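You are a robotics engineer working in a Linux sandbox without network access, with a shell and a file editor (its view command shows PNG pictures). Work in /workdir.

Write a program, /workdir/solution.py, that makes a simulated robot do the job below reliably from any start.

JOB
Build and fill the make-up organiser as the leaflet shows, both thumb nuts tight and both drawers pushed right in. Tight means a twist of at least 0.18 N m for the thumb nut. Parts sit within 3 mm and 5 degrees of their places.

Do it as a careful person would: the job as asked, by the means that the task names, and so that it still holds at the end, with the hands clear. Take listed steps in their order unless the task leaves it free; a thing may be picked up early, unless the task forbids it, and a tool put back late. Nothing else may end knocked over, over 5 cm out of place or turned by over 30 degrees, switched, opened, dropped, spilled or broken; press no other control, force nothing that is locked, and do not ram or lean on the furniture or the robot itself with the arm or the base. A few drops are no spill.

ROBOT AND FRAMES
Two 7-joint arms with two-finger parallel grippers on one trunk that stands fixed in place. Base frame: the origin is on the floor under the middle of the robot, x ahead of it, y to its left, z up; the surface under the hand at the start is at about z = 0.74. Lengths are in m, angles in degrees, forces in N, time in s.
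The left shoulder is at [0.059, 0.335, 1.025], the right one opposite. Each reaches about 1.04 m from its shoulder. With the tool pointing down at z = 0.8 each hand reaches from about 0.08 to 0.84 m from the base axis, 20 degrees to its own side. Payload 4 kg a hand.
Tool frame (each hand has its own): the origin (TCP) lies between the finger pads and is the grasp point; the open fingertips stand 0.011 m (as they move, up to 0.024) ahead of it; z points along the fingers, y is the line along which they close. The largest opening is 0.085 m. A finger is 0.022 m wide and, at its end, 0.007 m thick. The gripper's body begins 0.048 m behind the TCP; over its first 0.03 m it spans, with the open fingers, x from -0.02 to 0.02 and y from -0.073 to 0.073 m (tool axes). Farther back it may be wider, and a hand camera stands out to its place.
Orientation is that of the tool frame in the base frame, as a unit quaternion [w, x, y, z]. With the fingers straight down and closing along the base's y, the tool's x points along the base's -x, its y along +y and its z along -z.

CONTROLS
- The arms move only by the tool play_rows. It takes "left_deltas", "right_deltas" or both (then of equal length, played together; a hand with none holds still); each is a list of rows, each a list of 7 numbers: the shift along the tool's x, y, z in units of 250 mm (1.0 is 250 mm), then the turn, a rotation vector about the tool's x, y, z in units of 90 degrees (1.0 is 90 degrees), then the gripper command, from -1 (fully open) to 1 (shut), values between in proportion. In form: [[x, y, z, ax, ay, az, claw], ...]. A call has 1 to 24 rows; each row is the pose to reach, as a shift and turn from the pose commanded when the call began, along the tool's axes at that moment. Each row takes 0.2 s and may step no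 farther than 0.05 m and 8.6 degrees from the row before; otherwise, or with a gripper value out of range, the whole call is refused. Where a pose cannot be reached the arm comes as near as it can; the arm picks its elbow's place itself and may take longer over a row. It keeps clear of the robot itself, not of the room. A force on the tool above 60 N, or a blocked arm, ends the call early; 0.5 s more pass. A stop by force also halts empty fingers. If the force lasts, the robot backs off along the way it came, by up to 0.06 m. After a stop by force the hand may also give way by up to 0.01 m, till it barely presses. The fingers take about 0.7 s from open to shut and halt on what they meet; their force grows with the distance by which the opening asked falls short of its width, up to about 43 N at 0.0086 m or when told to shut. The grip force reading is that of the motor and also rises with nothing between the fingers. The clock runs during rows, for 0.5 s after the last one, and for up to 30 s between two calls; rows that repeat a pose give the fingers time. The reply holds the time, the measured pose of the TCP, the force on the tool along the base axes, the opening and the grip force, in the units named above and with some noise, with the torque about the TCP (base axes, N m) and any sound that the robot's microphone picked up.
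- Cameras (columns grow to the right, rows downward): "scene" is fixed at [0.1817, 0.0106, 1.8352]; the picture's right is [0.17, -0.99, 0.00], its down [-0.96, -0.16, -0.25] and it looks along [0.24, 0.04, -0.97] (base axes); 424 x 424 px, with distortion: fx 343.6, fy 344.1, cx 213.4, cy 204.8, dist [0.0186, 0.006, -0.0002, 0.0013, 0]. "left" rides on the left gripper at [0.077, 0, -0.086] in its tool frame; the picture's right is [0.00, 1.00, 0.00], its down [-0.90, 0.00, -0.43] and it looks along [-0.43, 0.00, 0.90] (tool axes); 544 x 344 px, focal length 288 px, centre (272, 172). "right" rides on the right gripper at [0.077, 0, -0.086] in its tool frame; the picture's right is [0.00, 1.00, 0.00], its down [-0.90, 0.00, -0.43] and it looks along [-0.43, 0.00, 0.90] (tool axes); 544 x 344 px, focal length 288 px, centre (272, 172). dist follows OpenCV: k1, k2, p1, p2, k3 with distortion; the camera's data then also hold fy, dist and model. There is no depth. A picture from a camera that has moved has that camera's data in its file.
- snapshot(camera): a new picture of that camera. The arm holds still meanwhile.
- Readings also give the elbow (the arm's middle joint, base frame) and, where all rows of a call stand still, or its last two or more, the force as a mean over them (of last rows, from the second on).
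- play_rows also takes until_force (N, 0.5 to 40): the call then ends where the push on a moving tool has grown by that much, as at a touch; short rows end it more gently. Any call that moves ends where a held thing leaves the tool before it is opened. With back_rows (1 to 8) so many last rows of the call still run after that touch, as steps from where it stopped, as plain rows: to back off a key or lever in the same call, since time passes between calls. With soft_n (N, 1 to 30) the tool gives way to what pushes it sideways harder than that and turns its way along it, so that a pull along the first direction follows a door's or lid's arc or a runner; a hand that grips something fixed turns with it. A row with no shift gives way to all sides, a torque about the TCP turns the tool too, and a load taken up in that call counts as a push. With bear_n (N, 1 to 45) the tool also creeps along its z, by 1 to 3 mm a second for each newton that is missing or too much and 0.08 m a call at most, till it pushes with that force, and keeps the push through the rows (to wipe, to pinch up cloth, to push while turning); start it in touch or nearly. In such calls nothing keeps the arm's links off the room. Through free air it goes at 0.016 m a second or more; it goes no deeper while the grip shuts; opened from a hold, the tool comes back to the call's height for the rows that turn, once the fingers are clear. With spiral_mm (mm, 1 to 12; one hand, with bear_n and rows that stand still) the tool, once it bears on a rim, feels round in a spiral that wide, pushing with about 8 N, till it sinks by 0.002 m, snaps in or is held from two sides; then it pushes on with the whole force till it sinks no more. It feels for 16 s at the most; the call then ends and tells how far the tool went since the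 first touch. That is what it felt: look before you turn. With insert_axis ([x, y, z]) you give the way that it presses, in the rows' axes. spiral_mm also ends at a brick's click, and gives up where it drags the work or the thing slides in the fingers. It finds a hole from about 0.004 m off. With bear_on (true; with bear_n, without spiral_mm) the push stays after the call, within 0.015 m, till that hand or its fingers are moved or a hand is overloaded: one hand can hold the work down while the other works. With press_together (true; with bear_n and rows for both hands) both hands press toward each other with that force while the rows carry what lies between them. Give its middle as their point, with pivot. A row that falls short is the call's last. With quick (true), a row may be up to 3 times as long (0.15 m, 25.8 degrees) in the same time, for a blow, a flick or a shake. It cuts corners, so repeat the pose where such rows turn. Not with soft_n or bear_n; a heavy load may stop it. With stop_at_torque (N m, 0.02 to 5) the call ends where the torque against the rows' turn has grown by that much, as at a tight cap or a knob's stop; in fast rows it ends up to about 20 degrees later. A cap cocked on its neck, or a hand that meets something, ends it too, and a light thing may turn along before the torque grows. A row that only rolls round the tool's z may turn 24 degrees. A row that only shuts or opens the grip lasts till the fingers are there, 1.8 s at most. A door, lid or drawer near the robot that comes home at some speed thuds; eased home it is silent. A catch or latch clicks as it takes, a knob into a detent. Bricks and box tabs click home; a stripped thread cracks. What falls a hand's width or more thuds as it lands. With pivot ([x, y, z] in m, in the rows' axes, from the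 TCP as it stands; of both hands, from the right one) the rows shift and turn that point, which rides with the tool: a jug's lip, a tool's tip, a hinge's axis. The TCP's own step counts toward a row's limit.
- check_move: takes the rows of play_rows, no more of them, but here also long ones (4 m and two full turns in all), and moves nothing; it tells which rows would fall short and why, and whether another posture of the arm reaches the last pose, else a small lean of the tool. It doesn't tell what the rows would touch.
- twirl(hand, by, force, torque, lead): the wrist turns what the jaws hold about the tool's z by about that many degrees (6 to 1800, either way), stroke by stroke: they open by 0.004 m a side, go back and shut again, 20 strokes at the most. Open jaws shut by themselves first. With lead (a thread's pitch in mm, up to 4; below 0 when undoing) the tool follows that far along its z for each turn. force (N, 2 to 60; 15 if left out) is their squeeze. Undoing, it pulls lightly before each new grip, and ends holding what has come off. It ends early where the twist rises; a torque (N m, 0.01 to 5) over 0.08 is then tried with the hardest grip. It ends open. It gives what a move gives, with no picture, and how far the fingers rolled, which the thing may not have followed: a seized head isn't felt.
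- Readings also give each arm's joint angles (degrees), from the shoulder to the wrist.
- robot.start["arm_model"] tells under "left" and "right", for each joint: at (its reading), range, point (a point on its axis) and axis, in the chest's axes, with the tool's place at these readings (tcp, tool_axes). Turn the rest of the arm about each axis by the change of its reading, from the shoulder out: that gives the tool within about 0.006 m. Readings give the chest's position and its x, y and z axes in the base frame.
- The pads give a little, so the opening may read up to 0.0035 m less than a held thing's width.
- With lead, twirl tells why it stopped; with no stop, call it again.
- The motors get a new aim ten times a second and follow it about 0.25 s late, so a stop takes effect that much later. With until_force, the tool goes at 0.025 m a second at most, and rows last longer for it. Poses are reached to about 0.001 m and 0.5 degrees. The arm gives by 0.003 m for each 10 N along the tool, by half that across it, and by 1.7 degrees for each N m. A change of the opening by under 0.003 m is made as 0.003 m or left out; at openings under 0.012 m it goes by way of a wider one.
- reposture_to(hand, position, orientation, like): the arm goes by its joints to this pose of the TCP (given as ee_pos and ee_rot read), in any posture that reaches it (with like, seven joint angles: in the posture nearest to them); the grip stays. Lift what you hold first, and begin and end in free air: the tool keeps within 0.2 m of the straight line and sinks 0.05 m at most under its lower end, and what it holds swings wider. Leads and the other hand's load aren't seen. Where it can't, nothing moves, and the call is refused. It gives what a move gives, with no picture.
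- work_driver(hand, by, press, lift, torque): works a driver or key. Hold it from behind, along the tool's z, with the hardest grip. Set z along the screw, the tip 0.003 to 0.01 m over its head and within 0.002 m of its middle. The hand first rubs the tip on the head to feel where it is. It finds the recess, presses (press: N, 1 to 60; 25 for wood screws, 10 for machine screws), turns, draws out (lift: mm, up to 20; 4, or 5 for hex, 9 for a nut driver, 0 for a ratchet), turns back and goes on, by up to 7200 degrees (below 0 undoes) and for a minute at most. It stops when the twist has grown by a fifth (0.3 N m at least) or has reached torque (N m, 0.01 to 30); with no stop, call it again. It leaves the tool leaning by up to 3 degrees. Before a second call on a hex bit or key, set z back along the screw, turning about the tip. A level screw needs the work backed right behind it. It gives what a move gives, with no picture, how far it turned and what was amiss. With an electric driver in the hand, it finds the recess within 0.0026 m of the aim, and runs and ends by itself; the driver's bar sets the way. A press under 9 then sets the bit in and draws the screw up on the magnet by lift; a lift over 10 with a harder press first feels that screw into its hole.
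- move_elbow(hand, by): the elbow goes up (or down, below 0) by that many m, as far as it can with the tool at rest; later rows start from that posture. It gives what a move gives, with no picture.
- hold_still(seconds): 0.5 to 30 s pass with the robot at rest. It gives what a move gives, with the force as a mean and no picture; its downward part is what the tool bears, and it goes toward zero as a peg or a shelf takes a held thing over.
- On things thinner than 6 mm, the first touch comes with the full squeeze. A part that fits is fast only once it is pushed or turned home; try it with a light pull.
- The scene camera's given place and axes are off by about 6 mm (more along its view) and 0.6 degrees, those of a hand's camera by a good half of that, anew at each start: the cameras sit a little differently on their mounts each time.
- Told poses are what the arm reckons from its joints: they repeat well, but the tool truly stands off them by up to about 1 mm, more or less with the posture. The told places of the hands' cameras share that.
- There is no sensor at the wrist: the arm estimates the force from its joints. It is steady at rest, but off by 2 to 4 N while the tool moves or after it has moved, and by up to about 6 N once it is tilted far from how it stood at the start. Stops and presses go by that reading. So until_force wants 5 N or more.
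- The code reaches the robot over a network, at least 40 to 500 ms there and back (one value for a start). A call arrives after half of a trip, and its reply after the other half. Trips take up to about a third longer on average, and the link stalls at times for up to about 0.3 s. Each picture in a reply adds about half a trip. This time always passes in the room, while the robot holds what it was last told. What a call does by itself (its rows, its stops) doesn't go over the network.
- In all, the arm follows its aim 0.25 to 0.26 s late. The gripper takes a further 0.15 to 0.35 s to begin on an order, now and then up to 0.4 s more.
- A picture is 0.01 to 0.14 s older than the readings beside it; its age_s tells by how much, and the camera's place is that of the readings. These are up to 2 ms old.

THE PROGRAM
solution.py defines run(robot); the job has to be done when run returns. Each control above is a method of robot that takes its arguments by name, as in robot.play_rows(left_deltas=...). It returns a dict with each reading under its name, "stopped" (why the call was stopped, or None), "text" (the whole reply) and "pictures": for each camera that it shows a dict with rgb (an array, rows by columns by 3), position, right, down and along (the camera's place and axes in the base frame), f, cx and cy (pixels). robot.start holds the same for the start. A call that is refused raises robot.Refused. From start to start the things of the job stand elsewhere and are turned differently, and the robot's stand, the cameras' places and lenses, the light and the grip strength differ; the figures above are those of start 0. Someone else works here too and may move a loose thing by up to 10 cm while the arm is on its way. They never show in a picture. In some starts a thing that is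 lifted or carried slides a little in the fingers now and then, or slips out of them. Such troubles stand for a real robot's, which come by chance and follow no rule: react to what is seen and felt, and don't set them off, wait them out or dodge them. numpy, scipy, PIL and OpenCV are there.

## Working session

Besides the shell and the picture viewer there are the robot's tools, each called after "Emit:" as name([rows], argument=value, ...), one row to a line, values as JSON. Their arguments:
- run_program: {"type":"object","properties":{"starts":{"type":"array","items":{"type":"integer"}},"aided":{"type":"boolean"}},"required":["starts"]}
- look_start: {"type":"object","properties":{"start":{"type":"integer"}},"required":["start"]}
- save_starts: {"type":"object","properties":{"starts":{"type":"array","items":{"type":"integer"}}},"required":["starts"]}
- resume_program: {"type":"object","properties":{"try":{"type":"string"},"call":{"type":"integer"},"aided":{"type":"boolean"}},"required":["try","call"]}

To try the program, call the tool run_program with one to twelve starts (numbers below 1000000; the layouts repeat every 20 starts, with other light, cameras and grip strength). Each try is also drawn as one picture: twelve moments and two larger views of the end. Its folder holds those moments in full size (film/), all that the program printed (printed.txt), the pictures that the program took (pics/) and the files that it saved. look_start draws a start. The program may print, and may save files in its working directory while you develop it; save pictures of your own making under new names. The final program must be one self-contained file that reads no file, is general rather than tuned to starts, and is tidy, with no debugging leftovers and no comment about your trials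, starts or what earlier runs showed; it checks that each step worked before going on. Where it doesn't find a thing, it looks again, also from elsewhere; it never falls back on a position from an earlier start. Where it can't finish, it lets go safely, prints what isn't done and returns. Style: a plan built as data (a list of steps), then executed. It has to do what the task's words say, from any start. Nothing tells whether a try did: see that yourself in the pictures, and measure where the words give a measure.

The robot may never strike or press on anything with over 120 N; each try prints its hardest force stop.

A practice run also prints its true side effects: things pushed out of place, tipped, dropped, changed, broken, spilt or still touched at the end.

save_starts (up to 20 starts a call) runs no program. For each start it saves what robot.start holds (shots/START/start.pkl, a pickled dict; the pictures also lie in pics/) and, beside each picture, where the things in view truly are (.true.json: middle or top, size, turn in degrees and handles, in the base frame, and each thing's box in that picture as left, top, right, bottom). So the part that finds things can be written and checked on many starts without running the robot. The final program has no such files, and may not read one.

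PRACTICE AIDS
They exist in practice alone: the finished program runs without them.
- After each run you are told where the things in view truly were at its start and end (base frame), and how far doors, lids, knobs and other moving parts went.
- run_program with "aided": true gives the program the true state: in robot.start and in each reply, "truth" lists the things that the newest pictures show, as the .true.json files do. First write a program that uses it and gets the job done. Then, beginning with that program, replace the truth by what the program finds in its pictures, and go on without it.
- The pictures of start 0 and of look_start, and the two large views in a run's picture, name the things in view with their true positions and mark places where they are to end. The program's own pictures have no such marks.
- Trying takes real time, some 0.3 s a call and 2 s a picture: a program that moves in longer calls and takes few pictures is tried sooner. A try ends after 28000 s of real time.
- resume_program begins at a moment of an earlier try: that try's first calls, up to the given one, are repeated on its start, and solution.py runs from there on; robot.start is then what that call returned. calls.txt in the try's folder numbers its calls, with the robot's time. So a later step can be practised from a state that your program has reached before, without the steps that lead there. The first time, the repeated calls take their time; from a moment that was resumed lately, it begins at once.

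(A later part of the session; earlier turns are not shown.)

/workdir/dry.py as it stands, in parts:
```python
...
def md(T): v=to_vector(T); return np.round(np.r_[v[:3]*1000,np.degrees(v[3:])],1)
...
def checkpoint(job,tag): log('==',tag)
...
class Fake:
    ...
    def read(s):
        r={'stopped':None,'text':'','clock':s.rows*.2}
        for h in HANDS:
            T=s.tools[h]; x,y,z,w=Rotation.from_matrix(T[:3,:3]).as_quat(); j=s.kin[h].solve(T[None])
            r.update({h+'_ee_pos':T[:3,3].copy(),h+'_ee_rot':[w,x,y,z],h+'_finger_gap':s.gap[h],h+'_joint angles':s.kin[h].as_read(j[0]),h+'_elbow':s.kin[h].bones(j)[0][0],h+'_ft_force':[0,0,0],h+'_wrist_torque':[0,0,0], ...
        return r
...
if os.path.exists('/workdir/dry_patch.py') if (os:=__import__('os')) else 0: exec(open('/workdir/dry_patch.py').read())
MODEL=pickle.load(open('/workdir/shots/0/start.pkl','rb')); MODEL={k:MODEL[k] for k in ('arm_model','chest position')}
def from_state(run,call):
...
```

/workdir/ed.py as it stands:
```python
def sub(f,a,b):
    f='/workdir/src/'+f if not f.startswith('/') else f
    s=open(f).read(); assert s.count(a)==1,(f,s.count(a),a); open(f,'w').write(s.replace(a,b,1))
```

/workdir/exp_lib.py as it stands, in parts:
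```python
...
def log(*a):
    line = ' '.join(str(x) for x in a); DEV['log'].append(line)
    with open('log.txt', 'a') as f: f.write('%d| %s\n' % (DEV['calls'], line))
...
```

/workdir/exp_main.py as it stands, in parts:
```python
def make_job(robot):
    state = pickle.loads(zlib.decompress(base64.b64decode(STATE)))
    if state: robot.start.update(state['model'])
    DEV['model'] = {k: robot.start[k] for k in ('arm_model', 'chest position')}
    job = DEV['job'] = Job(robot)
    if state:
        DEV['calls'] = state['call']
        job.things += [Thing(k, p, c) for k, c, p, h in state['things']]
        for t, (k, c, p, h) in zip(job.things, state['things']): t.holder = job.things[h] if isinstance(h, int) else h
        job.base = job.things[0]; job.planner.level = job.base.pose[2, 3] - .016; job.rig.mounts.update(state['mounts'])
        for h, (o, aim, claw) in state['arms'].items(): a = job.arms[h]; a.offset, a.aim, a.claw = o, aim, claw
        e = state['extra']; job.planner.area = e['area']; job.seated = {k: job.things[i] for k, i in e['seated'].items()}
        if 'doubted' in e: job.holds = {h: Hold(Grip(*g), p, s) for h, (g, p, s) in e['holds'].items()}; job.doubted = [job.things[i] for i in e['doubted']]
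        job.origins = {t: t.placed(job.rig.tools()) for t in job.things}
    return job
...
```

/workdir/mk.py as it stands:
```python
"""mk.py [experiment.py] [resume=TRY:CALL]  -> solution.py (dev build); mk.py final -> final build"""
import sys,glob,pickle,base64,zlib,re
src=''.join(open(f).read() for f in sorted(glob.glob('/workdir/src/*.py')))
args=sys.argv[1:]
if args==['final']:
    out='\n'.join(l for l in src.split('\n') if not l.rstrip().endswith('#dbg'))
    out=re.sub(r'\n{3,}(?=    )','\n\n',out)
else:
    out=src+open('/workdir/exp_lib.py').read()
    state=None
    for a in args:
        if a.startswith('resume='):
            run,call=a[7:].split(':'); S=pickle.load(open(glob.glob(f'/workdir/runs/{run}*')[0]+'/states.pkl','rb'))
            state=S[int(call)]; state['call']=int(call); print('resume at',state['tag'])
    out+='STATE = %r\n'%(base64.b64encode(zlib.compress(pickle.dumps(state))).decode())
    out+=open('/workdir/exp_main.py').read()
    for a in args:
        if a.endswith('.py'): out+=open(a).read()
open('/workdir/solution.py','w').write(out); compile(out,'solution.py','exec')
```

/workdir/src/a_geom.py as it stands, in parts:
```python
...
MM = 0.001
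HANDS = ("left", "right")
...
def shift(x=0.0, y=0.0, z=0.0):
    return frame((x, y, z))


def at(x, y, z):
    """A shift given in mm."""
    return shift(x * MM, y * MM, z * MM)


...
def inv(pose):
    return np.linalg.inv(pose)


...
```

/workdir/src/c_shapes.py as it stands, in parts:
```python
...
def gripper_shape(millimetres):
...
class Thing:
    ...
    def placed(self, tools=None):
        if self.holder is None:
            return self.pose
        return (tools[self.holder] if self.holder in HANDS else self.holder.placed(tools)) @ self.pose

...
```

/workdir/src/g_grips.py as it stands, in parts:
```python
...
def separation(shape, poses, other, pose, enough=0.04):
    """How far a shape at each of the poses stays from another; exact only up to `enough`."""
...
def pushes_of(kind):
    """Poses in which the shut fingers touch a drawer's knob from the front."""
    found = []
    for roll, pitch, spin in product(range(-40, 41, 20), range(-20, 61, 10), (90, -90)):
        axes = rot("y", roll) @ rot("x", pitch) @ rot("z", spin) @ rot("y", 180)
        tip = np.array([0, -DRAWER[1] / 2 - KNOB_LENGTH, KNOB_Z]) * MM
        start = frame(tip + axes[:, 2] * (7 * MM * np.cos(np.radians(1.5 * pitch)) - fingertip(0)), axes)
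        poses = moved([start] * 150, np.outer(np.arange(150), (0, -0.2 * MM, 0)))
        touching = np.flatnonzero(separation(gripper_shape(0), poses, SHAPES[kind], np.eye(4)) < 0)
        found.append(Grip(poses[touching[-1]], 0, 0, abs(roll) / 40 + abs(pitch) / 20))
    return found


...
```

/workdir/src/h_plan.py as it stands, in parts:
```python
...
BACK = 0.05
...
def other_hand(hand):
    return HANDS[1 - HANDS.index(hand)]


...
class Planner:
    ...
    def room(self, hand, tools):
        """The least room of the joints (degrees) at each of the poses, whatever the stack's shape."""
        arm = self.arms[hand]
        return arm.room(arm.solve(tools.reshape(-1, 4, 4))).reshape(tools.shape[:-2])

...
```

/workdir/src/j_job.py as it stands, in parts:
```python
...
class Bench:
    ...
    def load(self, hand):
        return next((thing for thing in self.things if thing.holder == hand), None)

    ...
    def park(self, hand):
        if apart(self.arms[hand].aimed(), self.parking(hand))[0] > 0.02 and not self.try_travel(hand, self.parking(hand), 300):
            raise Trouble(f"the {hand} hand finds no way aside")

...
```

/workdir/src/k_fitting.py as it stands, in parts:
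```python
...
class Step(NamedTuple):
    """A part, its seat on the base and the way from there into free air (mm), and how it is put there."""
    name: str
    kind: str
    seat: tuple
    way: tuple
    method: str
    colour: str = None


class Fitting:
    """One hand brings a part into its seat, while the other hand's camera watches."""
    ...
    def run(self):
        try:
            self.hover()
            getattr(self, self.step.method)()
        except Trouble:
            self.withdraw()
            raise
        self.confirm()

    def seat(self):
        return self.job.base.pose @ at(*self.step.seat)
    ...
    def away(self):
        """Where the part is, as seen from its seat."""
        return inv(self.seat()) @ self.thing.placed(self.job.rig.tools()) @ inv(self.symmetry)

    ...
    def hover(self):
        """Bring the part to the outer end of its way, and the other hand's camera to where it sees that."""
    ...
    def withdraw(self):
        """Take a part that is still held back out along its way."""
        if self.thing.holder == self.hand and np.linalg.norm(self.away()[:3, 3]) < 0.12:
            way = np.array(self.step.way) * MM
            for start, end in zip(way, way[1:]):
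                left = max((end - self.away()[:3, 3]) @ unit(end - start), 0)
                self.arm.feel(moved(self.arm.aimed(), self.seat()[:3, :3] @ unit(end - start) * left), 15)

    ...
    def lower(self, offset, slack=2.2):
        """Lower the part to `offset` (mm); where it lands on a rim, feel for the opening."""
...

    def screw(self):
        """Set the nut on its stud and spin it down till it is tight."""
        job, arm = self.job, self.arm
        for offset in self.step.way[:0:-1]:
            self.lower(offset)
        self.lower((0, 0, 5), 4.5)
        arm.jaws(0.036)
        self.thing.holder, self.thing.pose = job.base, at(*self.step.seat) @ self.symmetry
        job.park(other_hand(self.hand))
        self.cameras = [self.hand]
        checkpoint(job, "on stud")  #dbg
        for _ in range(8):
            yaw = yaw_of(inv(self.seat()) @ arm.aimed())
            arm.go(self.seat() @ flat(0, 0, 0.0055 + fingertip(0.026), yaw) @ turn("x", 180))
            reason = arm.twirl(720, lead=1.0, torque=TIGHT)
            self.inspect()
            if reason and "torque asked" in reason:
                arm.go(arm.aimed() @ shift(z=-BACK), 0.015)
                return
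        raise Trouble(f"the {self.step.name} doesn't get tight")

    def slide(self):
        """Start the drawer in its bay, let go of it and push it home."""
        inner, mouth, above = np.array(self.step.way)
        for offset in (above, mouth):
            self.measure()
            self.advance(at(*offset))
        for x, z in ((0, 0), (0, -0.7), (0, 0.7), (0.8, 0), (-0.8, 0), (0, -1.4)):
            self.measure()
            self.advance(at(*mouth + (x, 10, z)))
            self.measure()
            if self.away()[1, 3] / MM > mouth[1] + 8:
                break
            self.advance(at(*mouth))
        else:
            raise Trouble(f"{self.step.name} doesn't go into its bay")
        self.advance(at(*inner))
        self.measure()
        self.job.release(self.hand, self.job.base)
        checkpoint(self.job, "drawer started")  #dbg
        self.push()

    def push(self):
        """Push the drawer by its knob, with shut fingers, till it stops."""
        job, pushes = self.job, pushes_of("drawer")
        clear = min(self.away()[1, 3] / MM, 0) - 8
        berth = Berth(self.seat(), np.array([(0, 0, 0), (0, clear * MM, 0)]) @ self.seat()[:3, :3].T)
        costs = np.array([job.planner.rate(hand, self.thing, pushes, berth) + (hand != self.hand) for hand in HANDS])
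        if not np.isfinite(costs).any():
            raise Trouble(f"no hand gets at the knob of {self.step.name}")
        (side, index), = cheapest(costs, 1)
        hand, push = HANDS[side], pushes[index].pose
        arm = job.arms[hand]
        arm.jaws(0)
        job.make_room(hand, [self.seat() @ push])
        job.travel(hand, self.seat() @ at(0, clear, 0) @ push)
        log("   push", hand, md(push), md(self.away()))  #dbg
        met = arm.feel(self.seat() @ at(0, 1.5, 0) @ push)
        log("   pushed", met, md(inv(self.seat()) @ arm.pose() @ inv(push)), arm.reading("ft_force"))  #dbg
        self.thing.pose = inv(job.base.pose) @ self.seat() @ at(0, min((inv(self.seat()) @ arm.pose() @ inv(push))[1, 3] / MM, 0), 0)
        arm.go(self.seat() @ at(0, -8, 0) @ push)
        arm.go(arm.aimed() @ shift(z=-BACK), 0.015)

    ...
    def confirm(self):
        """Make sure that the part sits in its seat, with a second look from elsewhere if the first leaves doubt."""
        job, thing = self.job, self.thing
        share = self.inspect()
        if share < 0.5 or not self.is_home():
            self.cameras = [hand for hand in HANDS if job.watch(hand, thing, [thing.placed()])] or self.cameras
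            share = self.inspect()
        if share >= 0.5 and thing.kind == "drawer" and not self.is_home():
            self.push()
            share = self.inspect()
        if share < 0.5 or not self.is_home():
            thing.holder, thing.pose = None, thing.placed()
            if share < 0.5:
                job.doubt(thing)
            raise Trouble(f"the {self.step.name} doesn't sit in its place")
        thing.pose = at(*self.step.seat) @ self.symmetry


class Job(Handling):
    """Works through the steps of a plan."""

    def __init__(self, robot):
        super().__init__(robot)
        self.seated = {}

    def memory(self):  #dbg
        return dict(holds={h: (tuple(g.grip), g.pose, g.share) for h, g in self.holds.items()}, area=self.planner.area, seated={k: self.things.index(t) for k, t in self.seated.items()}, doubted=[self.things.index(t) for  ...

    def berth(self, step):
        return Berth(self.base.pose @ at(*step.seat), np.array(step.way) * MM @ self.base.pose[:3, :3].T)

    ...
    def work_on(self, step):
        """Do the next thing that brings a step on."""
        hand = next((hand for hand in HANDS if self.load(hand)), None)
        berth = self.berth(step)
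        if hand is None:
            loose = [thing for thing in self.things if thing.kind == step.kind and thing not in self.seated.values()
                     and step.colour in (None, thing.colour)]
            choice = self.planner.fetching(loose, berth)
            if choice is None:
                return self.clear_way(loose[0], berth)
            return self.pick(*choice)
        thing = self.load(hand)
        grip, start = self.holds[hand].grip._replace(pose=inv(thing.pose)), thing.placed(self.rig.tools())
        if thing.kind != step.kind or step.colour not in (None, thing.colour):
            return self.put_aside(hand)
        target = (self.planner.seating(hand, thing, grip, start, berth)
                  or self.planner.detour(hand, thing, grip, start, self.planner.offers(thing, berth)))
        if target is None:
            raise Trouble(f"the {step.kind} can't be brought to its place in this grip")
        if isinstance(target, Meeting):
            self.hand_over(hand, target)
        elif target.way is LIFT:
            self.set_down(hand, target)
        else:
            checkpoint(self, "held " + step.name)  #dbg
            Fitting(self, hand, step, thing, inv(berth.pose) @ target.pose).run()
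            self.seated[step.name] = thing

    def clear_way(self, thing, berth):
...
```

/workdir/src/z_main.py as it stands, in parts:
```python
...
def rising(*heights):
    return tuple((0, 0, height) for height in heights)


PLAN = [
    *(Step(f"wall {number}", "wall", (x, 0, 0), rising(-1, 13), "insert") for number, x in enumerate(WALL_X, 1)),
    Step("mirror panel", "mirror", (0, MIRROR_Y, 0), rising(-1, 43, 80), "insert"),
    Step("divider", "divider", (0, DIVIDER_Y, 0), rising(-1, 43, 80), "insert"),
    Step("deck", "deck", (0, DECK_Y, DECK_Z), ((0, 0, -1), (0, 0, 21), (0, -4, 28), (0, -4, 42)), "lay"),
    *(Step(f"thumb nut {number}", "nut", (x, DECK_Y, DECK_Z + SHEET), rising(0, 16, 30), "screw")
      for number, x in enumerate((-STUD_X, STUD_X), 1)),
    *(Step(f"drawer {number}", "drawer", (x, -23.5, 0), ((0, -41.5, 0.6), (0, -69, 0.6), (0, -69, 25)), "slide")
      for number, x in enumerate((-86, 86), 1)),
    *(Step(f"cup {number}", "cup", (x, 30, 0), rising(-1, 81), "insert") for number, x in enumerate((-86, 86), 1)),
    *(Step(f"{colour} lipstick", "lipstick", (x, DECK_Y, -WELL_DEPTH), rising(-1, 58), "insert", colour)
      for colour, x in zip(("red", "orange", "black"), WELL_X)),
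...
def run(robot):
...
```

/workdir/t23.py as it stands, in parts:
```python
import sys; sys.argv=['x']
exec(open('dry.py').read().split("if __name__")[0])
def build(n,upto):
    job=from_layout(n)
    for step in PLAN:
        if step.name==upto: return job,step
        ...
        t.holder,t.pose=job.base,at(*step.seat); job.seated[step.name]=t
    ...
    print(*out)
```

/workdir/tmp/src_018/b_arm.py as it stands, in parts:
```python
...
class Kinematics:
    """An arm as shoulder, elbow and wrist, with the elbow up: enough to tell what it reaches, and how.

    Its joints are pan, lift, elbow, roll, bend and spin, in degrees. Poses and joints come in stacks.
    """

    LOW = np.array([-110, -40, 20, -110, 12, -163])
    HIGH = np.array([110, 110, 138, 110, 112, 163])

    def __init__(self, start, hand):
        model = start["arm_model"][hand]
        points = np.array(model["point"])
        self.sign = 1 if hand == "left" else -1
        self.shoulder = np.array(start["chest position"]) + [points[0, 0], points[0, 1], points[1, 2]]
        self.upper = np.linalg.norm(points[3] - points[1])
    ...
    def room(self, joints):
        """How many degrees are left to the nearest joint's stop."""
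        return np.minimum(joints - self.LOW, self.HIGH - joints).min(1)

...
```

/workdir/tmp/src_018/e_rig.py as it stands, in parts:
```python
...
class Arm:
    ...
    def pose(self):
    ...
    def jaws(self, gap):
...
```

```bash
cd /workdir && python - <<'E'
from ed import sub
sub('k_fitting.py','''    """A part, its seat on the base and the way from there into free air (mm), and how it is put there."""
    name: str
    kind: str
    seat: tuple
    way: tuple
    method: str
    colour: str = None
''','''    """A part, its seat on the base and the way from there into free air (mm), how it is put in and how brought home."""
    name: str
    kind: str
    seat: tuple
    way: tuple
    method: str
    finish: str = None
    colour: str = None
''')
sub('k_fitting.py','''        try:
            self.hover()
            getattr(self, self.step.method)()
        except Trouble:
            self.withdraw()
            raise
        self.confirm()
''','''        """Do what is left to do, also after a mishap."""
        if self.thing.holder == self.hand:
            try:
                self.hover()
                getattr(self, self.step.method)()
            except Trouble:
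                self.withdraw()
                raise
            checkpoint(self.job, "let go " + self.step.name)  #dbg
        if self.step.finish:
            getattr(self, self.step.finish)()
        self.confirm()
''')
sub('k_fitting.py','''    def screw(self):
        """Set the nut on its stud and spin it down till it is tight."""
        job, arm = self.job, self.arm
        for offset in self.step.way[:0:-1]:
            self.lower(offset)
        self.lower((0, 0, 5), 4.5)
        arm.jaws(0.036)
        self.thing.holder, self.thing.pose = job.base, at(*self.step.seat) @ self.symmetry
        job.park(other_hand(self.hand))
        self.cameras = [self.hand]
        checkpoint(job, "on stud")  #dbg
        for _ in range(8):
''','''    def thread(self):
        """Set the nut on its stud."""
        for offset in self.step.way[:0:-1]:
            self.lower(offset)
        self.lower((0, 0, 5), 4.5)
        self.arm.jaws(0.036)
        self.thing.holder, self.thing.pose = self.job.base, at(*self.step.seat) @ self.symmetry

    def tighten(self):
        """Spin the nut down till it is tight."""
        arm = self.arm
        self.job.park(other_hand(self.hand))
        self.cameras = [self.hand]
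        for _ in range(8):
''')
sub('k_fitting.py','''"""Start the drawer in its bay, let go of it and push it home."""''','''"""Start the drawer in its bay and let go of it."""''')
sub('k_fitting.py','''        checkpoint(self.job, "drawer started")  #dbg
        self.push()
''','')
sub('k_fitting.py','''clear = min(self.away()[1, 3] / MM, 0) - 8''','''clear = min(self.away()[1, 3] / MM, 0) - 4''')
sub('k_fitting.py','''        self.seated = {}
''','''        self.seated = {}
        self.fitting = None
''')
sub('k_fitting.py','''        berth = self.berth(step)
        if hand is None:
''','''        berth = self.berth(step)
        if self.fitting and self.fitting.step is step and self.fitting.thing.holder is self.base:
            return self.fitting.run()
        if hand is None:
''')
sub('k_fitting.py','''            Fitting(self, hand, step, thing, inv(berth.pose) @ target.pose).run()
            self.seated[step.name] = thing
''','''            self.fitting = Fitting(self, hand, step, thing, inv(berth.pose) @ target.pose)
            self.fitting.run()
''')
sub('k_fitting.py','''        thing.pose = at(*self.step.seat) @ self.symmetry


class Job''','''        thing.pose = at(*self.step.seat) @ self.symmetry
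        job.seated[self.step.name] = thing


class Job''')
sub('k_fitting.py','''doubted=[self.things.index(t) for t in self.doubted])''','''doubted=[self.things.index(t) for t in self.doubted], fitting=self.fitting and (self.fitting.hand, self.fitting.step.name, self.things.index(self.fitting.thing), self.fitting.symmetry, self.fitting.cameras))''')
sub('z_main.py','rising(0, 16, 30), "screw")','rising(0, 16, 30), "thread", "tighten")')
sub('z_main.py','''(0, -69, 25)), "slide")''','''(0, -69, 25)), "slide", "push")''')
sub('z_main.py','"insert", colour)','"insert", colour=colour)')
sub('/workdir/exp_main.py','''        job.origins =''','''        if e.get('fitting'):
            h, n, i, sym, cams = e['fitting']; job.fitting = Fitting(job, h, next(s for s in PLAN if s.name == n), job.things[i], sym); job.fitting.cameras = cams
        job.origins =''')
E
(OMP_NUM_THREADS=1 python dry.py 15 > tmp/dryA.txt 2>&1 &) ; OMP_NUM_THREADS=1 python dry.py 0 > tmp/dryB.txt 2>&1; sleep 15; cat tmp/dryA.txt tmp/dryB.txt| cut -c1-500
```

```text
Traceback (most recent call last):
  File "/workdir/dry.py", line 83, in <module>
    try: job.do(step)
         ~~~~~~^^^^^^
  File "/workdir/src/k_fitting.py", line 291, in do
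    self.work_on(step)
    ~~~~~~~~~~~~^^^^^^
  File "/workdir/src/k_fitting.py", line 306, in work_on
    return self.fitting.run()
           ~~~~~~~~~~~~~~~~^^
  File "/workdir/src/k_fitting.py", line 41, in run
    getattr(self, self.step.finish)()
    ~~~~~~~~~~~~~~~~~~~~~~~~~~~~~~~^^
  File "/workdir/src/k_fitting.py", line 219, in push
    raise Trouble(f"no hand gets at the knob of {self.step.name}")
Trouble: no hand gets at the knob of drawer 2

During handling of the above exception, another exception occurred:

Traceback (most recent call last):
  File "/workdir/dry.py", line 87, in <module>
    t=next((t for t in job.things if t.holder in HANDS),None) or next(t for t in job.things if t.kind==step.kind and t.holder is not job.base and step.colour in (None,t.colour))
                                                                 ~~~~^^^^^^^^^^^^^^^^^^^^^^^^^^^^^^^^^^^^^^^^^^^^^^^^^^^^^^^^^^^^^^^^^^^^^^^^^^^^^^^^^^^^^^^^^^^^^^^^^^^^^^^^^^^^
StopIteration
0 Lwa Lwa Lwa Lwa Lmi Ldi Lde Lnu Lnu Ldr Ldr Rcu Rcu Rli Rli Rli 18s/656s
```

```bash
cd /workdir && cat > t24.py <<'E'
exec(open('t23.py').read().split("\nif __name__")[0])
job,step=build(15,'drawer 2'); P=job.planner; t=[t for t in job.things if t.kind=='drawer' and t.holder is None][0]
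seat=job.base.pose@at(*step.seat)
for x in pushes_of('drawer'):
    st=np.array([seat@at(0,c,0)@x.pose for c in (0,-45.5)]+[seat@x.pose@shift(z=-BACK)])
    r=[P.room(h,st).min().round() for h in HANDS]
    if max(r)<-3: continue
    gaps=sorted((round(separation(gripper_shape(0),st,o.shape,o.placed()).min()*1000,1),o.kind) for o in job.things if o is not t)
    print(md(x.pose)[:3],x.pose[:3,2].round(2),int(np.sign(x.pose[1,0])),r,gaps[:2])
E
OMP_NUM_THREADS=1 python t24.py | sed 's/np.float64//g'
```

```text
[-10.8 -57.1  32.9] [ 0.6  -0.34 -0.72] -1 [(-20.0), (15.0)] [((-14.2), 'deck'), ((-4.2), 'wall')]
[-10.8 -57.1  32.9] [ 0.6  -0.34 -0.72] 1 [(-20.0), (-2.0)] [((-22.0), 'divider'), ((-16.2), 'mirror')]
[-10.9 -53.2  33. ] [ 0.63 -0.17 -0.75] -1 [(-20.0), (21.0)] [((-14.8), 'leaflet'), ((-8.0), 'deck')]
[ -5.8 -52.1  35.9] [ 0.32 -0.34 -0.88] -1 [(-20.0), (21.0)] [((-8.8), 'deck'), ((-0.7), 'wall')]
[ -5.8 -52.1  35.9] [ 0.32 -0.34 -0.88] 1 [(-20.0), (8.0)] [((-21.2), 'mirror'), ((-8.8), 'deck')]
[ -0.  -51.9  36.9] [ 0.   -0.34 -0.94] -1 [(19.0), (-20.0)] [((-0.7), 'deck'), ((2.4), 'leaflet')]
[ -0.  -51.9  36.9] [ 0.   -0.34 -0.94] 1 [(6.0), (-20.0)] [((-4.3), 'mirror'), ((-0.7), 'deck')]
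[  5.8 -52.1  35.9] [-0.32 -0.34 -0.88] -1 [(22.0), (-20.0)] [((-8.8), 'deck'), ((-0.7), 'wall')]
[  5.8 -53.4  36. ] [-0.34 -0.17 -0.93] -1 [(5.0), (-20.0)] [((-3.0), 'deck'), ((-0.7), 'leaflet')]
[ 10.8 -57.1  32.9] [-0.6  -0.34 -0.72] -1 [(29.0), (-20.0)] [((-13.0), 'deck'), ((-4.6), 'nut')]
[ 10.8 -57.1  32.9] [-0.6  -0.34 -0.72] 1 [(8.0), (-20.0)] [((-13.0), 'deck'), ((-4.6), 'nut')]
[ 10.9 -53.2  33. ] [-0.63 -0.17 -0.75] -1 [(12.0), (-20.0)] [((-8.0), 'deck'), ((-3.6), 'leaflet')]
```

```bash
cd /workdir && python - <<'E'
from ed import sub
sub('g_grips.py','product(range(-40, 41, 20), range(-20, 61, 10), (90, -90))','product((-40, -20, -10, 0, 10, 20, 40), (-16, -13, *range(-10, 61, 10)), (90, -90))')
import pickle
m=pickle.load(open('/workdir/shots/0/start.pkl','rb'))['arm_model']['left']; print(m['range'])
E
OMP_NUM_THREADS=1 python t24.py | sed 's/np.float64//g'; grep -h "short" runs/01[2-8]*/log.txt | sed 's/  */ /g' | cut -c1-170 | head -20
```

```text
[[-175.0, 175.0], [-126.0, 126.0], [-175.0, 175.0], [2.0, 145.0], [-175.0, 175.0], [-117.0, 117.0], [-175.0, 175.0]]
[-10.9 -55.1  33. ] [ 0.62 -0.28 -0.74] -1 [(-20.0), (21.0)] [((-11.9), 'deck'), ((-3.7), 'wall')]
[-10.9 -53.9  33. ] [ 0.63 -0.22 -0.75] -1 [(-20.0), (26.0)] [((-9.9), 'deck'), ((-9.0), 'leaflet')]
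[-10.9 -53.2  33. ] [ 0.63 -0.17 -0.75] -1 [(-20.0), (21.0)] [((-14.8), 'leaflet'), ((-8.0), 'deck')]
[ -5.8 -52.5  35.9] [ 0.33 -0.28 -0.9 ] -1 [(-20.0), (16.0)] [((-6.0), 'deck'), ((0.8), 'wall')]
[ -5.8 -52.5  35.9] [ 0.33 -0.28 -0.9 ] 1 [(-20.0), (6.0)] [((-11.1), 'mirror'), ((-6.0), 'deck')]
[ -5.8 -52.9  35.9] [ 0.33 -0.22 -0.92] -1 [(-20.0), (8.0)] [((-4.1), 'deck'), ((1.8), 'leaflet')]
[ -5.8 -52.9  35.9] [ 0.33 -0.22 -0.92] 1 [(-20.0), (5.0)] [((-4.1), 'deck'), ((-3.1), 'mirror')]
[ -2.9 -52.5  36.7] [ 0.17 -0.28 -0.95] -1 [(-14.0), (-2.0)] [((-1.6), 'deck'), ((2.1), 'leaflet')]
[ -2.9 -52.5  36.7] [ 0.17 -0.28 -0.95] 1 [(-14.0), (-2.0)] [((-8.7), 'mirror'), ((-1.6), 'deck')]
[ -0.  -52.3  36.9] [ 0.   -0.28 -0.96] -1 [(7.0), (-20.0)] [((0.6), 'deck'), ((2.6), 'leaflet')]
[ -0.  -52.3  36.9] [ 0.   -0.28 -0.96] 1 [(4.0), (-20.0)] [((-0.9), 'mirror'), ((0.6), 'deck')]
[  2.9 -52.5  36.7] [-0.17 -0.28 -0.95] -1 [(16.0), (-20.0)] [((-1.6), 'deck'), ((1.8), 'leaflet')]
[  2.9 -52.9  36.7] [-0.17 -0.22 -0.96] -1 [(7.0), (-20.0)] [((-0.4), 'deck'), ((2.1), 'leaflet')]
[  5.8 -52.5  35.9] [-0.33 -0.28 -0.9 ] -1 [(22.0), (-20.0)] [((-6.0), 'deck'), ((0.8), 'wall')]
[  5.8 -52.9  35.9] [-0.33 -0.22 -0.92] -1 [(15.0), (-20.0)] [((-4.1), 'deck'), ((1.6), 'leaflet')]
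[  5.8 -53.4  36. ] [-0.34 -0.17 -0.93] -1 [(5.0), (-20.0)] [((-3.0), 'deck'), ((-0.7), 'leaflet')]
[ 10.9 -55.1  33. ] [-0.62 -0.28 -0.74] -1 [(26.0), (-20.0)] [((-10.7), 'deck'), ((-3.7), 'wall')]
[ 10.9 -55.1  33. ] [-0.62 -0.28 -0.74] 1 [(3.0), (-20.0)] [((-10.7), 'deck'), ((-3.7), 'wall')]
[ 10.9 -53.9  33. ] [-0.63 -0.22 -0.75] -1 [(20.0), (-20.0)] [((-9.0), 'deck'), ((-3.3), 'wall')]
[ 10.9 -53.9  33. ] [-0.63 -0.22 -0.75] 1 [(-1.0), (-20.0)] [((-9.0), 'deck'), ((-3.3), 'wall')]
[ 10.9 -53.2  33. ] [-0.63 -0.17 -0.75] -1 [(12.0), (-20.0)] [((-8.0), 'deck'), ((-3.6), 'leaflet')]
<run_path>.Trouble: the right arm didn't get where it should: it fell short
137| short left [-3.51 0.71 3.81 0.11 0.02 0.58] [23.6, 37.8, 13.1, 96.8, -11.4, 46.5, -23.2]
<run_path>.Trouble: the left arm didn't get where it should: it fell short
266| short right [-2.04 -1.43 -3.81 -0.27 0.15 0.17] [-13.1, -1.0, 39.4, 100.8, -21.4, 65.1, 58.8]
332| short left [ 0.12 0.05 4. 0. -0. 0.36] [14.7, 28.7, 11.4, 115.6, -8.6, 37.3, 44.2]
580| short right [-0.4 0.14 4.7 0.72 -0.51 0.45] [57.7, 59.6, -0.1, 29.4, 10.0, 76.9, -40.0]
704| short left [ 0.12 -0.06 4. -0.07 -0.09 -0.41] [42.4, 36.5, 33.5, 104.8, -28.6, 46.9, -101.7]
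859| short left [ 2.18 -4.2 0.55 0.9 0.27 0.45] [52.7, 29.3, 27.0, 110.4, -18.7, 45.3, -104.5]
1021| short left [ 0.12 -0.3 4.1 -0.17 -0.03 -0.73] [37.9, 34.7, 26.6, 105.5, -23.7, 44.2, -106.2]
```

```bash
cd /workdir && python - <<'E'
from ed import sub
sub('b_arm.py','LOW = np.array([-110, -40, 20, -110, 12, -163])','LOW = np.array([-110, -40, 9, -110, 12, -163])')
sub('b_arm.py','''        """How many degrees are left to the nearest joint's stop."""
        return np.minimum(joints - self.LOW, self.HIGH - joints).min(1)''','''        """How many degrees are left to the nearest joint's stop; those of a stretching elbow count half."""
        return np.minimum((joints - self.LOW) * (1, 1, 0.5, 1, 1, 1), self.HIGH - joints).min(1)''')
sub('k_fitting.py','np.array([(0, 0, 0), (0, clear * MM, 0)])','np.array([(0, -MM, 0), (0, clear * MM, 0)])')
E
sed -n '/def solve/,/return np.stack/p' src/b_arm.py | head -5; (OMP_NUM_THREADS=1 python dry.py 15 7 > tmp/dryA.txt 2>&1 &) ; OMP_NUM_THREADS=1 python dry.py 5 6 > tmp/dryB.txt 2>&1; sleep 10; cat tmp/dryA.txt tmp/dryB.txt| cut -c1-500
```

```text
    def solve(self, poses):
        x, y, z = (poses[:, :3, 3] - self.hand * poses[:, :3, 2] - self.shoulder).T
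        cosine = (x * x + y * y + z * z - self.upper ** 2 - self.fore ** 2) / (2 * self.upper * self.fore)
        elbow = np.arccos(np.clip(cosine, -1, 1))
        lift = np.arctan2(np.hypot(x, y), z) - np.arctan2(np.sin(elbow), self.upper / self.fore + np.cos(elbow))
15 Lwa (over) Rwa Lwa Lwa Lwa Rmi Rdi Rde Rnu Rnu (down) Lnu Ldr (down) Rdr Ldr (down) Ldr Rcu Rcu Rli Rli Rli 23s/782s
7 Lwa Lwa Lwa Lwa Rmi Rdi Rde Rnu Rnu Rdr Ldr Rcu Rcu Rli Rli Rli 16s/633s
5 Lwa Lwa Lwa Lwa Lmi Ldi Lde Lnu Rnu Ldr Ldr Rcu Rcu Lli Rli Lli 15s/674s
6 Lwa Lwa Lwa Lwa Rmi (over) Lmi Ldi Lde Rnu (down) Lnu Rnu Ldr Ldr Lcu Rcu Rli Rli Rli 17s/686s
```

```bash
cd /workdir && python mk.py
```

```text
(no output)
```

Emit:
run_program(starts=[1,6])

```text
start 1: the program ran to its end; ended at 1530 s after 781 calls; force stops 0; side effects: none; picture: runs/019_start1/film.png
truly, at the start (base frame, m): organiser base middle [0.599, 0.084, 0.777], turned 105.0 degrees; stepped wall panel middle [0.648, 0.439, 0.789], turned -118.0 degrees; stepped wall panel middle [0.628, 0.402, 0.789], turned -118.0 degrees; stepped wall panel middle [0.608, 0.365, 0.789], turned -118.0 degrees; stepped wall panel middle [0.588, 0.328, 0.789], turned -118.0 degrees; slotted divider middle [0.516, -0.144, 0.785], turned 176.0 degrees; mirror panel middle [0.513, -0.188, 0.837], turned 176.0 degrees; deck board middle [0.395, 0.11, 0.753], turned -85.0 degrees; small drawer middle [0.453, 0.369, 0.759], turned -154.0 degrees; brush cup middle [0.437, -0.275, 0.789], turned -94.0 degrees; small drawer middle [0.412, 0.506, 0.759], turned -35.0 degrees; brush cup middle [0.639, -0.262, 0.789], turned -158.0 degrees; lipstick middle [0.582, -0.354, 0.781], turned -108.0 degrees; lipstick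 middle [0.549, -0.286, 0.781], turned -87.0 degrees; lipstick middle [0.448, -0.342, 0.781], turned -86.0 degrees; thumb nut middle [0.378, -0.237, 0.746], turned 46.0 degrees
truly, at the end (base frame, m): organiser base middle [0.599, 0.084, 0.777], turned 105.0 degrees; stepped wall panel middle [0.632, -0.041, 0.79], turned 105.0 degrees; stepped wall panel middle [0.609, 0.042, 0.79], turned 105.0 degrees; stepped wall panel middle [0.586, 0.125, 0.79], turned 105.0 degrees; stepped wall panel middle [0.563, 0.208, 0.79], turned 105.0 degrees; slotted divider middle [0.591, 0.082, 0.793], turned 105.0 degrees; mirror panel middle [0.548, 0.07, 0.845], turned 105.0 degrees; deck board middle [0.629, 0.092, 0.799], turned -74.0 degrees; small drawer middle [0.606, 0.175, 0.775], turned 105.0 degrees; brush cup middle [0.593, -0.007, 0.805], turned -75.0 degrees; small drawer middle [0.651, 0.009, 0.775], turned 105.0 degrees; brush cup middle [0.548, 0.16, 0.805], turned -74.0 degrees; lipstick middle [0.636, 0.067, 0.789], turned -74.0 degrees; lipstick middle [0.628, 0.092, 0.789], turned -75.0 degrees; lipstick middle [0.622, 0.118, 0.789], turned -74.0 degrees; thumb nut middle [0.669, -0.054, 0.808], turned 44.0 degrees

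start 6: the program ran to its end; ended at 1191 s after 512 calls; force stops 0; side effects: none; picture: runs/019_start6/film.png
truly, at the start (base frame, m): organiser base middle [0.686, 0.127, 0.777], turned -82.0 degrees; stepped wall panel middle [0.652, 0.489, 0.789], turned -99.0 degrees; stepped wall panel middle [0.646, 0.447, 0.789], turned -99.0 degrees; stepped wall panel middle [0.639, 0.406, 0.789], turned -99.0 degrees; stepped wall panel middle [0.633, 0.364, 0.789], turned -99.0 degrees; slotted divider middle [0.644, -0.104, 0.785], turned 173.0 degrees; mirror panel middle [0.639, -0.148, 0.837], turned 173.0 degrees; deck board middle [0.516, 0.115, 0.753], turned -97.0 degrees; small drawer middle [0.51, 0.447, 0.759], turned -15.0 degrees; brush cup middle [0.505, -0.419, 0.789], turned -24.0 degrees; small drawer middle [0.59, 0.605, 0.759], turned -150.0 degrees; brush cup middle [0.771, -0.318, 0.789], turned -121.0 degrees; lipstick middle [0.513, -0.288, 0.781], turned -70.0 degrees; lipstick middle [0.591, -0.213, 0.781], turned -104.0 degrees; lipstick middle [0.613, -0.296, 0.781], turned -68.0 degrees; thumb nut middle [0.661, -0.231, 0.746], turned 114.0 degrees
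truly, at the end (base frame, m): organiser base middle [0.686, 0.127, 0.777], turned -82.0 degrees; stepped wall panel middle [0.669, 0.255, 0.79], turned -82.0 degrees; stepped wall panel middle [0.681, 0.17, 0.79], turned -82.0 degrees; stepped wall panel middle [0.693, 0.084, 0.79], turned -82.0 degrees; stepped wall panel middle [0.705, -0.001, 0.79], turned -82.0 degrees; slotted divider middle [0.694, 0.128, 0.794], turned 98.0 degrees; mirror panel middle [0.738, 0.134, 0.845], turned -82.0 degrees; deck board middle [0.655, 0.122, 0.799], turned -82.0 degrees; small drawer middle [0.511, 0.447, 0.759], turned -16.0 degrees; brush cup middle [0.505, -0.419, 0.789], turned -24.0 degrees; small drawer middle [0.644, 0.208, 0.775], turned -82.0 degrees; brush cup middle [0.771, -0.318, 0.789], turned -121.0 degrees; lipstick middle [0.513, -0.288, 0.781], turned -70.0 degrees; lipstick middle [0.591, -0.213, 0.781], turned -104.0 degrees; lipstick middle [0.613, -0.296, 0.781], turned -68.0 degrees; thumb nut middle [0.676, -0.028, 0.808], turned 110.0 degrees
drawer 2 Trouble('there is no way to bring a drawer to its place')
```

```bash
cd /workdir; cat > lg.sh <<'E'
#!/bin/bash
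# lg.sh RUN [from-pattern]
cat runs/$1*/log.txt | sed -n "/${2:-.}/,\$p" | grep -v 'note play_rows .*force on the tool changed' | grep -v 'note move_elbow' | sed -e 's/  */ /g' -e 's/\[ /[/g' | cut -c1-${W:-230}
E
cat > ev.sh <<'E'
#!/bin/bash
# ev.sh RUN...: notable events
for r in "$@"; do for d in runs/$r*; do echo "#### $d $(grep -c spiral $d/log.txt) spirals; $(grep checkpoint $d/log.txt | tail -1)"; grep -E '!!|doubt|refind|still there|slide\?|short|thud|crack|sound|Error|left the|heard' $d/log.txt | sed -e 's/  */ /g' -e 's/\[ /[/g' | cut -c1-${W:-170} | head -${N:-14}; done; done
E
chmod +x ev.sh; ./ev.sh 019; grep -h found runs/019_start1/log.txt | cut -d'|' -f2 | tr '\n' ' '; grep -h -E 'inspect|spiral|ends|pushed|twirl' runs/019_start1/log.txt | sed -e 's/  */ /g' | cut -c1-150
```

```text
#### runs/019_start1 0 spirals; 778| == checkpoint end clock 1518.8 real 722
247| note play_rows left None ['left hand out of reach, approached as far as the arm can: row 4 (row 4: joint 1, 6 at its end (1 is at the shoulder); short by 0.007 m and
247| short left [-36.65 39.01 -2.99 5.46 1.53 6.95] [-175.4, -58.9, -131.1, 46.7, -74.5, 117.5, 6.7]
249| note play_rows left None ['left hand out of reach, approached as far as the arm can: row 1 (row 1: joint 1, 6 at its end (1 is at the shoulder); short by 0.019 m and
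249| short left [-31.95 32.6 -0.06 4.66 1.5 5.83] [-175.7, -59.5, -131.2, 47.9, -74.9, 117.0, 7.0]
251| note play_rows left None ['left hand out of reach, approached as far as the arm can: row 1 (row 1: joint 1, 6 at its end (1 is at the shoulder); short by 0.019 m and
251| short left [-29.27 29.57 -0.08 3.98 1.73 5.29] [-175.5, -60.0, -129.6, 48.7, -76.5, 117.4, 7.4]
284| slide? 0.76 0.78 [0. -0.02 0.02 0.04 -0.03 0.05]
328| doubt nut gold
329| !! trouble the nut isn't where it was
343| refind nut 0.69 0.99 [377.69 -236.23 740. -0. -0. 76.29] moved [-0.07 0.5 -0. 0. 0. 147.45]
370| slide? 0.72 0.9 [-1.37 -0.16 2.13 0.08 -1.57 0. ]
462| note twirl left the twist at the wrist rose to the torque asked for ['fingers rolled: 12.0', 'strokes: 2', 'stopped: the twist at the wrist rose to the torque asked 
480| slide? 0.4 0.53 [0.44 0.2 2.74 -0.05 -2.86 -0.32]
480| slide? 0.4 0.47 [-11.03 -0.22 6.53 0.08 12.58 0.15]
#### runs/019_start6 1 spirals; 511| == checkpoint trouble clock 1180.4 real 586
112| slide? 0.71 0.8 [-1.55 0.01 1.05 -0.03 1.01 -0.14]
219| slide? 0.78 0.77 [3.36 -0. -0.43 0.07 -3.57 0.06]
322| short left [-0.37 0.76 4.59 -0.21 0.47 0.14] [-9.1, 45.4, -13.0, 76.7, -1.7, 57.1, 83.0]
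347| short right [-0.56 -2.63 -3.72 -0.36 -0.09 0.04] [-32.3, -0.2, 20.1, 100.1, -21.6, 65.3, 58.8]
364| short right [0.08 -4.77 -0.37 0.31 0.25 -0.08] [10.4, 69.8, -6.8, 40.6, -59.7, 77.0, 25.5]
394| note twirl left the twist at the wrist rose to the torque asked for ['fingers rolled: 108.0', 'strokes: 4', 'stopped: the twist at the wrist rose to the torque asked
465| slide? 0.75 0.77 [-0.01 0.2 0.12 0.26 0.03 -0.05]
498| doubt drawer green
498| !! trouble the fingers met something on their way to the drawer
511| refind drawer 0.55 0.77 [514.16 454.32 778.01 25.2 178.23 -0. ] moved [0.82 -1.64 38. -1.07 -179.99 0.01]
511| !! trouble there is no way to bring a drawer to its place
511| !! trouble there is no way to bring a drawer to its place
511| !! trouble there is no way to bring a drawer to its place
511| !! trouble there is no way to bring a drawer to its place
 found base None [0.66 0.94]  found deck None [0.65 0.97]  found leaflet None [0.66 0.94]  found panel rack None [0.48 0.94]  found wall rack None [0.47 0.93]  found cup None [0.66 0.92]  found cup None [0.65 0.96]  found drawer None [0.68 0.81]  found drawer None [0.62 0.86]  found lipstick red [0.47 0.9 ]  found lipstick orange [0.46 0.92]  found nut None [0.7  0.99]  found nut None [0.56 0.99]  found lipstick black [0.3  0.94] 107| inspect wall 1 0.95 [ 0.07 -0.11 -0.54 -0.24 -0.15 0.09]
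136| inspect wall 2 0.95 [ 0.01 -0.24 0.07 0.08 -0. 0.13]
165| inspect wall 3 0.94 [-0.05 0.38 0.4 0.12 -0.09 -0. ]
195| inspect wall 4 0.94 [-0.08 -0.71 -0.27 0.36 0. 0.22]
231| inspect mirror panel 0.82 [-0.03 -0.19 -0.21 0.12 -0.03 0.2 ]
271| inspect divider 0.96 [ 0.09 -0.25 -0.22 -0.25 -0.11 0.05]
310| ends 10.137818577749643 14.126120266585444
314| ends 1.184029395959793 1.27871631522897
319| inspect deck 0.95 [-0.17 -0.56 0.07 -0.31 -0.06 0.16]
375| note twirl right None ['fingers rolled: 720.0', 'strokes: 5']
377| inspect thumb nut 1 0.94 [ 0.15 -0.62 3.1 -0.24 0.43 0. ]
379| note twirl right None ['fingers rolled: 720.0', 'strokes: 5']
381| inspect thumb nut 1 0.96 [-0.06 -0.3 1.37 -0.47 0.9 0. ]
383| note twirl right None ['fingers rolled: 720.0', 'strokes: 5']
385| inspect thumb nut 1 0.93 [ 0.03 0.1 0.1 -0.58 0.06 0. ]
387| note twirl right the twist at the wrist rose to the torque asked for ['fingers rolled: 12.0', 'strokes: 2', 'stopped: the twist at the wrist rose
389| inspect thumb nut 1 0.98 [-0.23 -0.19 0.52 1.43 -0.27 0. ]
392| inspect thumb nut 1 0.98 [-0.09 -0.02 0.74 1.54 -0.46 0. ]
450| note twirl left None ['fingers rolled: 720.0', 'strokes: 5']
452| inspect thumb nut 2 0.96 [-0.24 0.16 4.09 0.52 -0.84 -0. ]
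454| note twirl left None ['fingers rolled: 720.0', 'strokes: 5']
456| inspect thumb nut 2 0.84 [ 0.22 -0.13 1.34 0.19 -1.35 -0. ]
458| note twirl left None ['fingers rolled: 720.0', 'strokes: 5']
460| inspect thumb nut 2 0.91 [-0.14 -0.13 -0.39 0.09 0.06 0. ]
462| note twirl left the twist at the wrist rose to the torque asked for ['fingers rolled: 12.0', 'strokes: 2', 'stopped: the twist at the wrist rose 
464| inspect thumb nut 2 0.97 [-0.33 -0.12 0.2 -0.28 -0.54 -0. ]
467| inspect thumb nut 2 0.96 [-0.46 -0.41 0.06 -1.92 -0.18 0. ]
512| pushed False [-0.3 0.01 -0.65 -0.15 0.12 0.03] [4.1, -0.8, 0.0]
517| inspect drawer 1 0.0 [ 0. 0. 0. -0. -0. -0.]
524| inspect drawer 1 0.97 [-1.46 1.45 2.79 -0.67 0.33 0.21]
529| pushed False [ 0.3 1.16 -0.79 -0.13 -0.3 0.12] [1.2, -1.7, 0.7]
534| inspect drawer 1 1.0 [-0.79 0.39 0.12 -0. 0.26 0.1 ]
575| pushed False [ 0.45 0.15 -0.18 -0.28 0.06 -0.15] [2.8, -0.2, 0.3]
580| inspect drawer 2 0.89 [-0.19 -1.5 3.57 -0.48 0.38 0.53]
588| inspect drawer 2 0.89 [ 0.31 -0.41 1.42 -0.26 0.3 0.17]
620| inspect cup 1 0.79 [-1.49 -0.48 -0.8 -0.09 1.75 -0.29]
663| inspect cup 2 0.92 [ 2.03 -0.5 -0.13 0.34 -1.15 0.54]
694| inspect red lipstick 0.92 [-0.93 0.41 -1.83 0.53 1.1 -1.16]
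723| inspect orange lipstick 0.91 [-0.06 -0.8 -2.37 -0.62 0.3 -0.09]
737| inspect orange lipstick 0.97 [-0.77 0.25 -1.94 0. 0.49 -1.22]
770| inspect black lipstick 0.99 [-1.53 -1.27 -2.93 -0.96 1.5 -0.11]
778| inspect black lipstick 0.91 [-0.49 0.63 -0.65 0.28 -0.1 -1.3 ]
```

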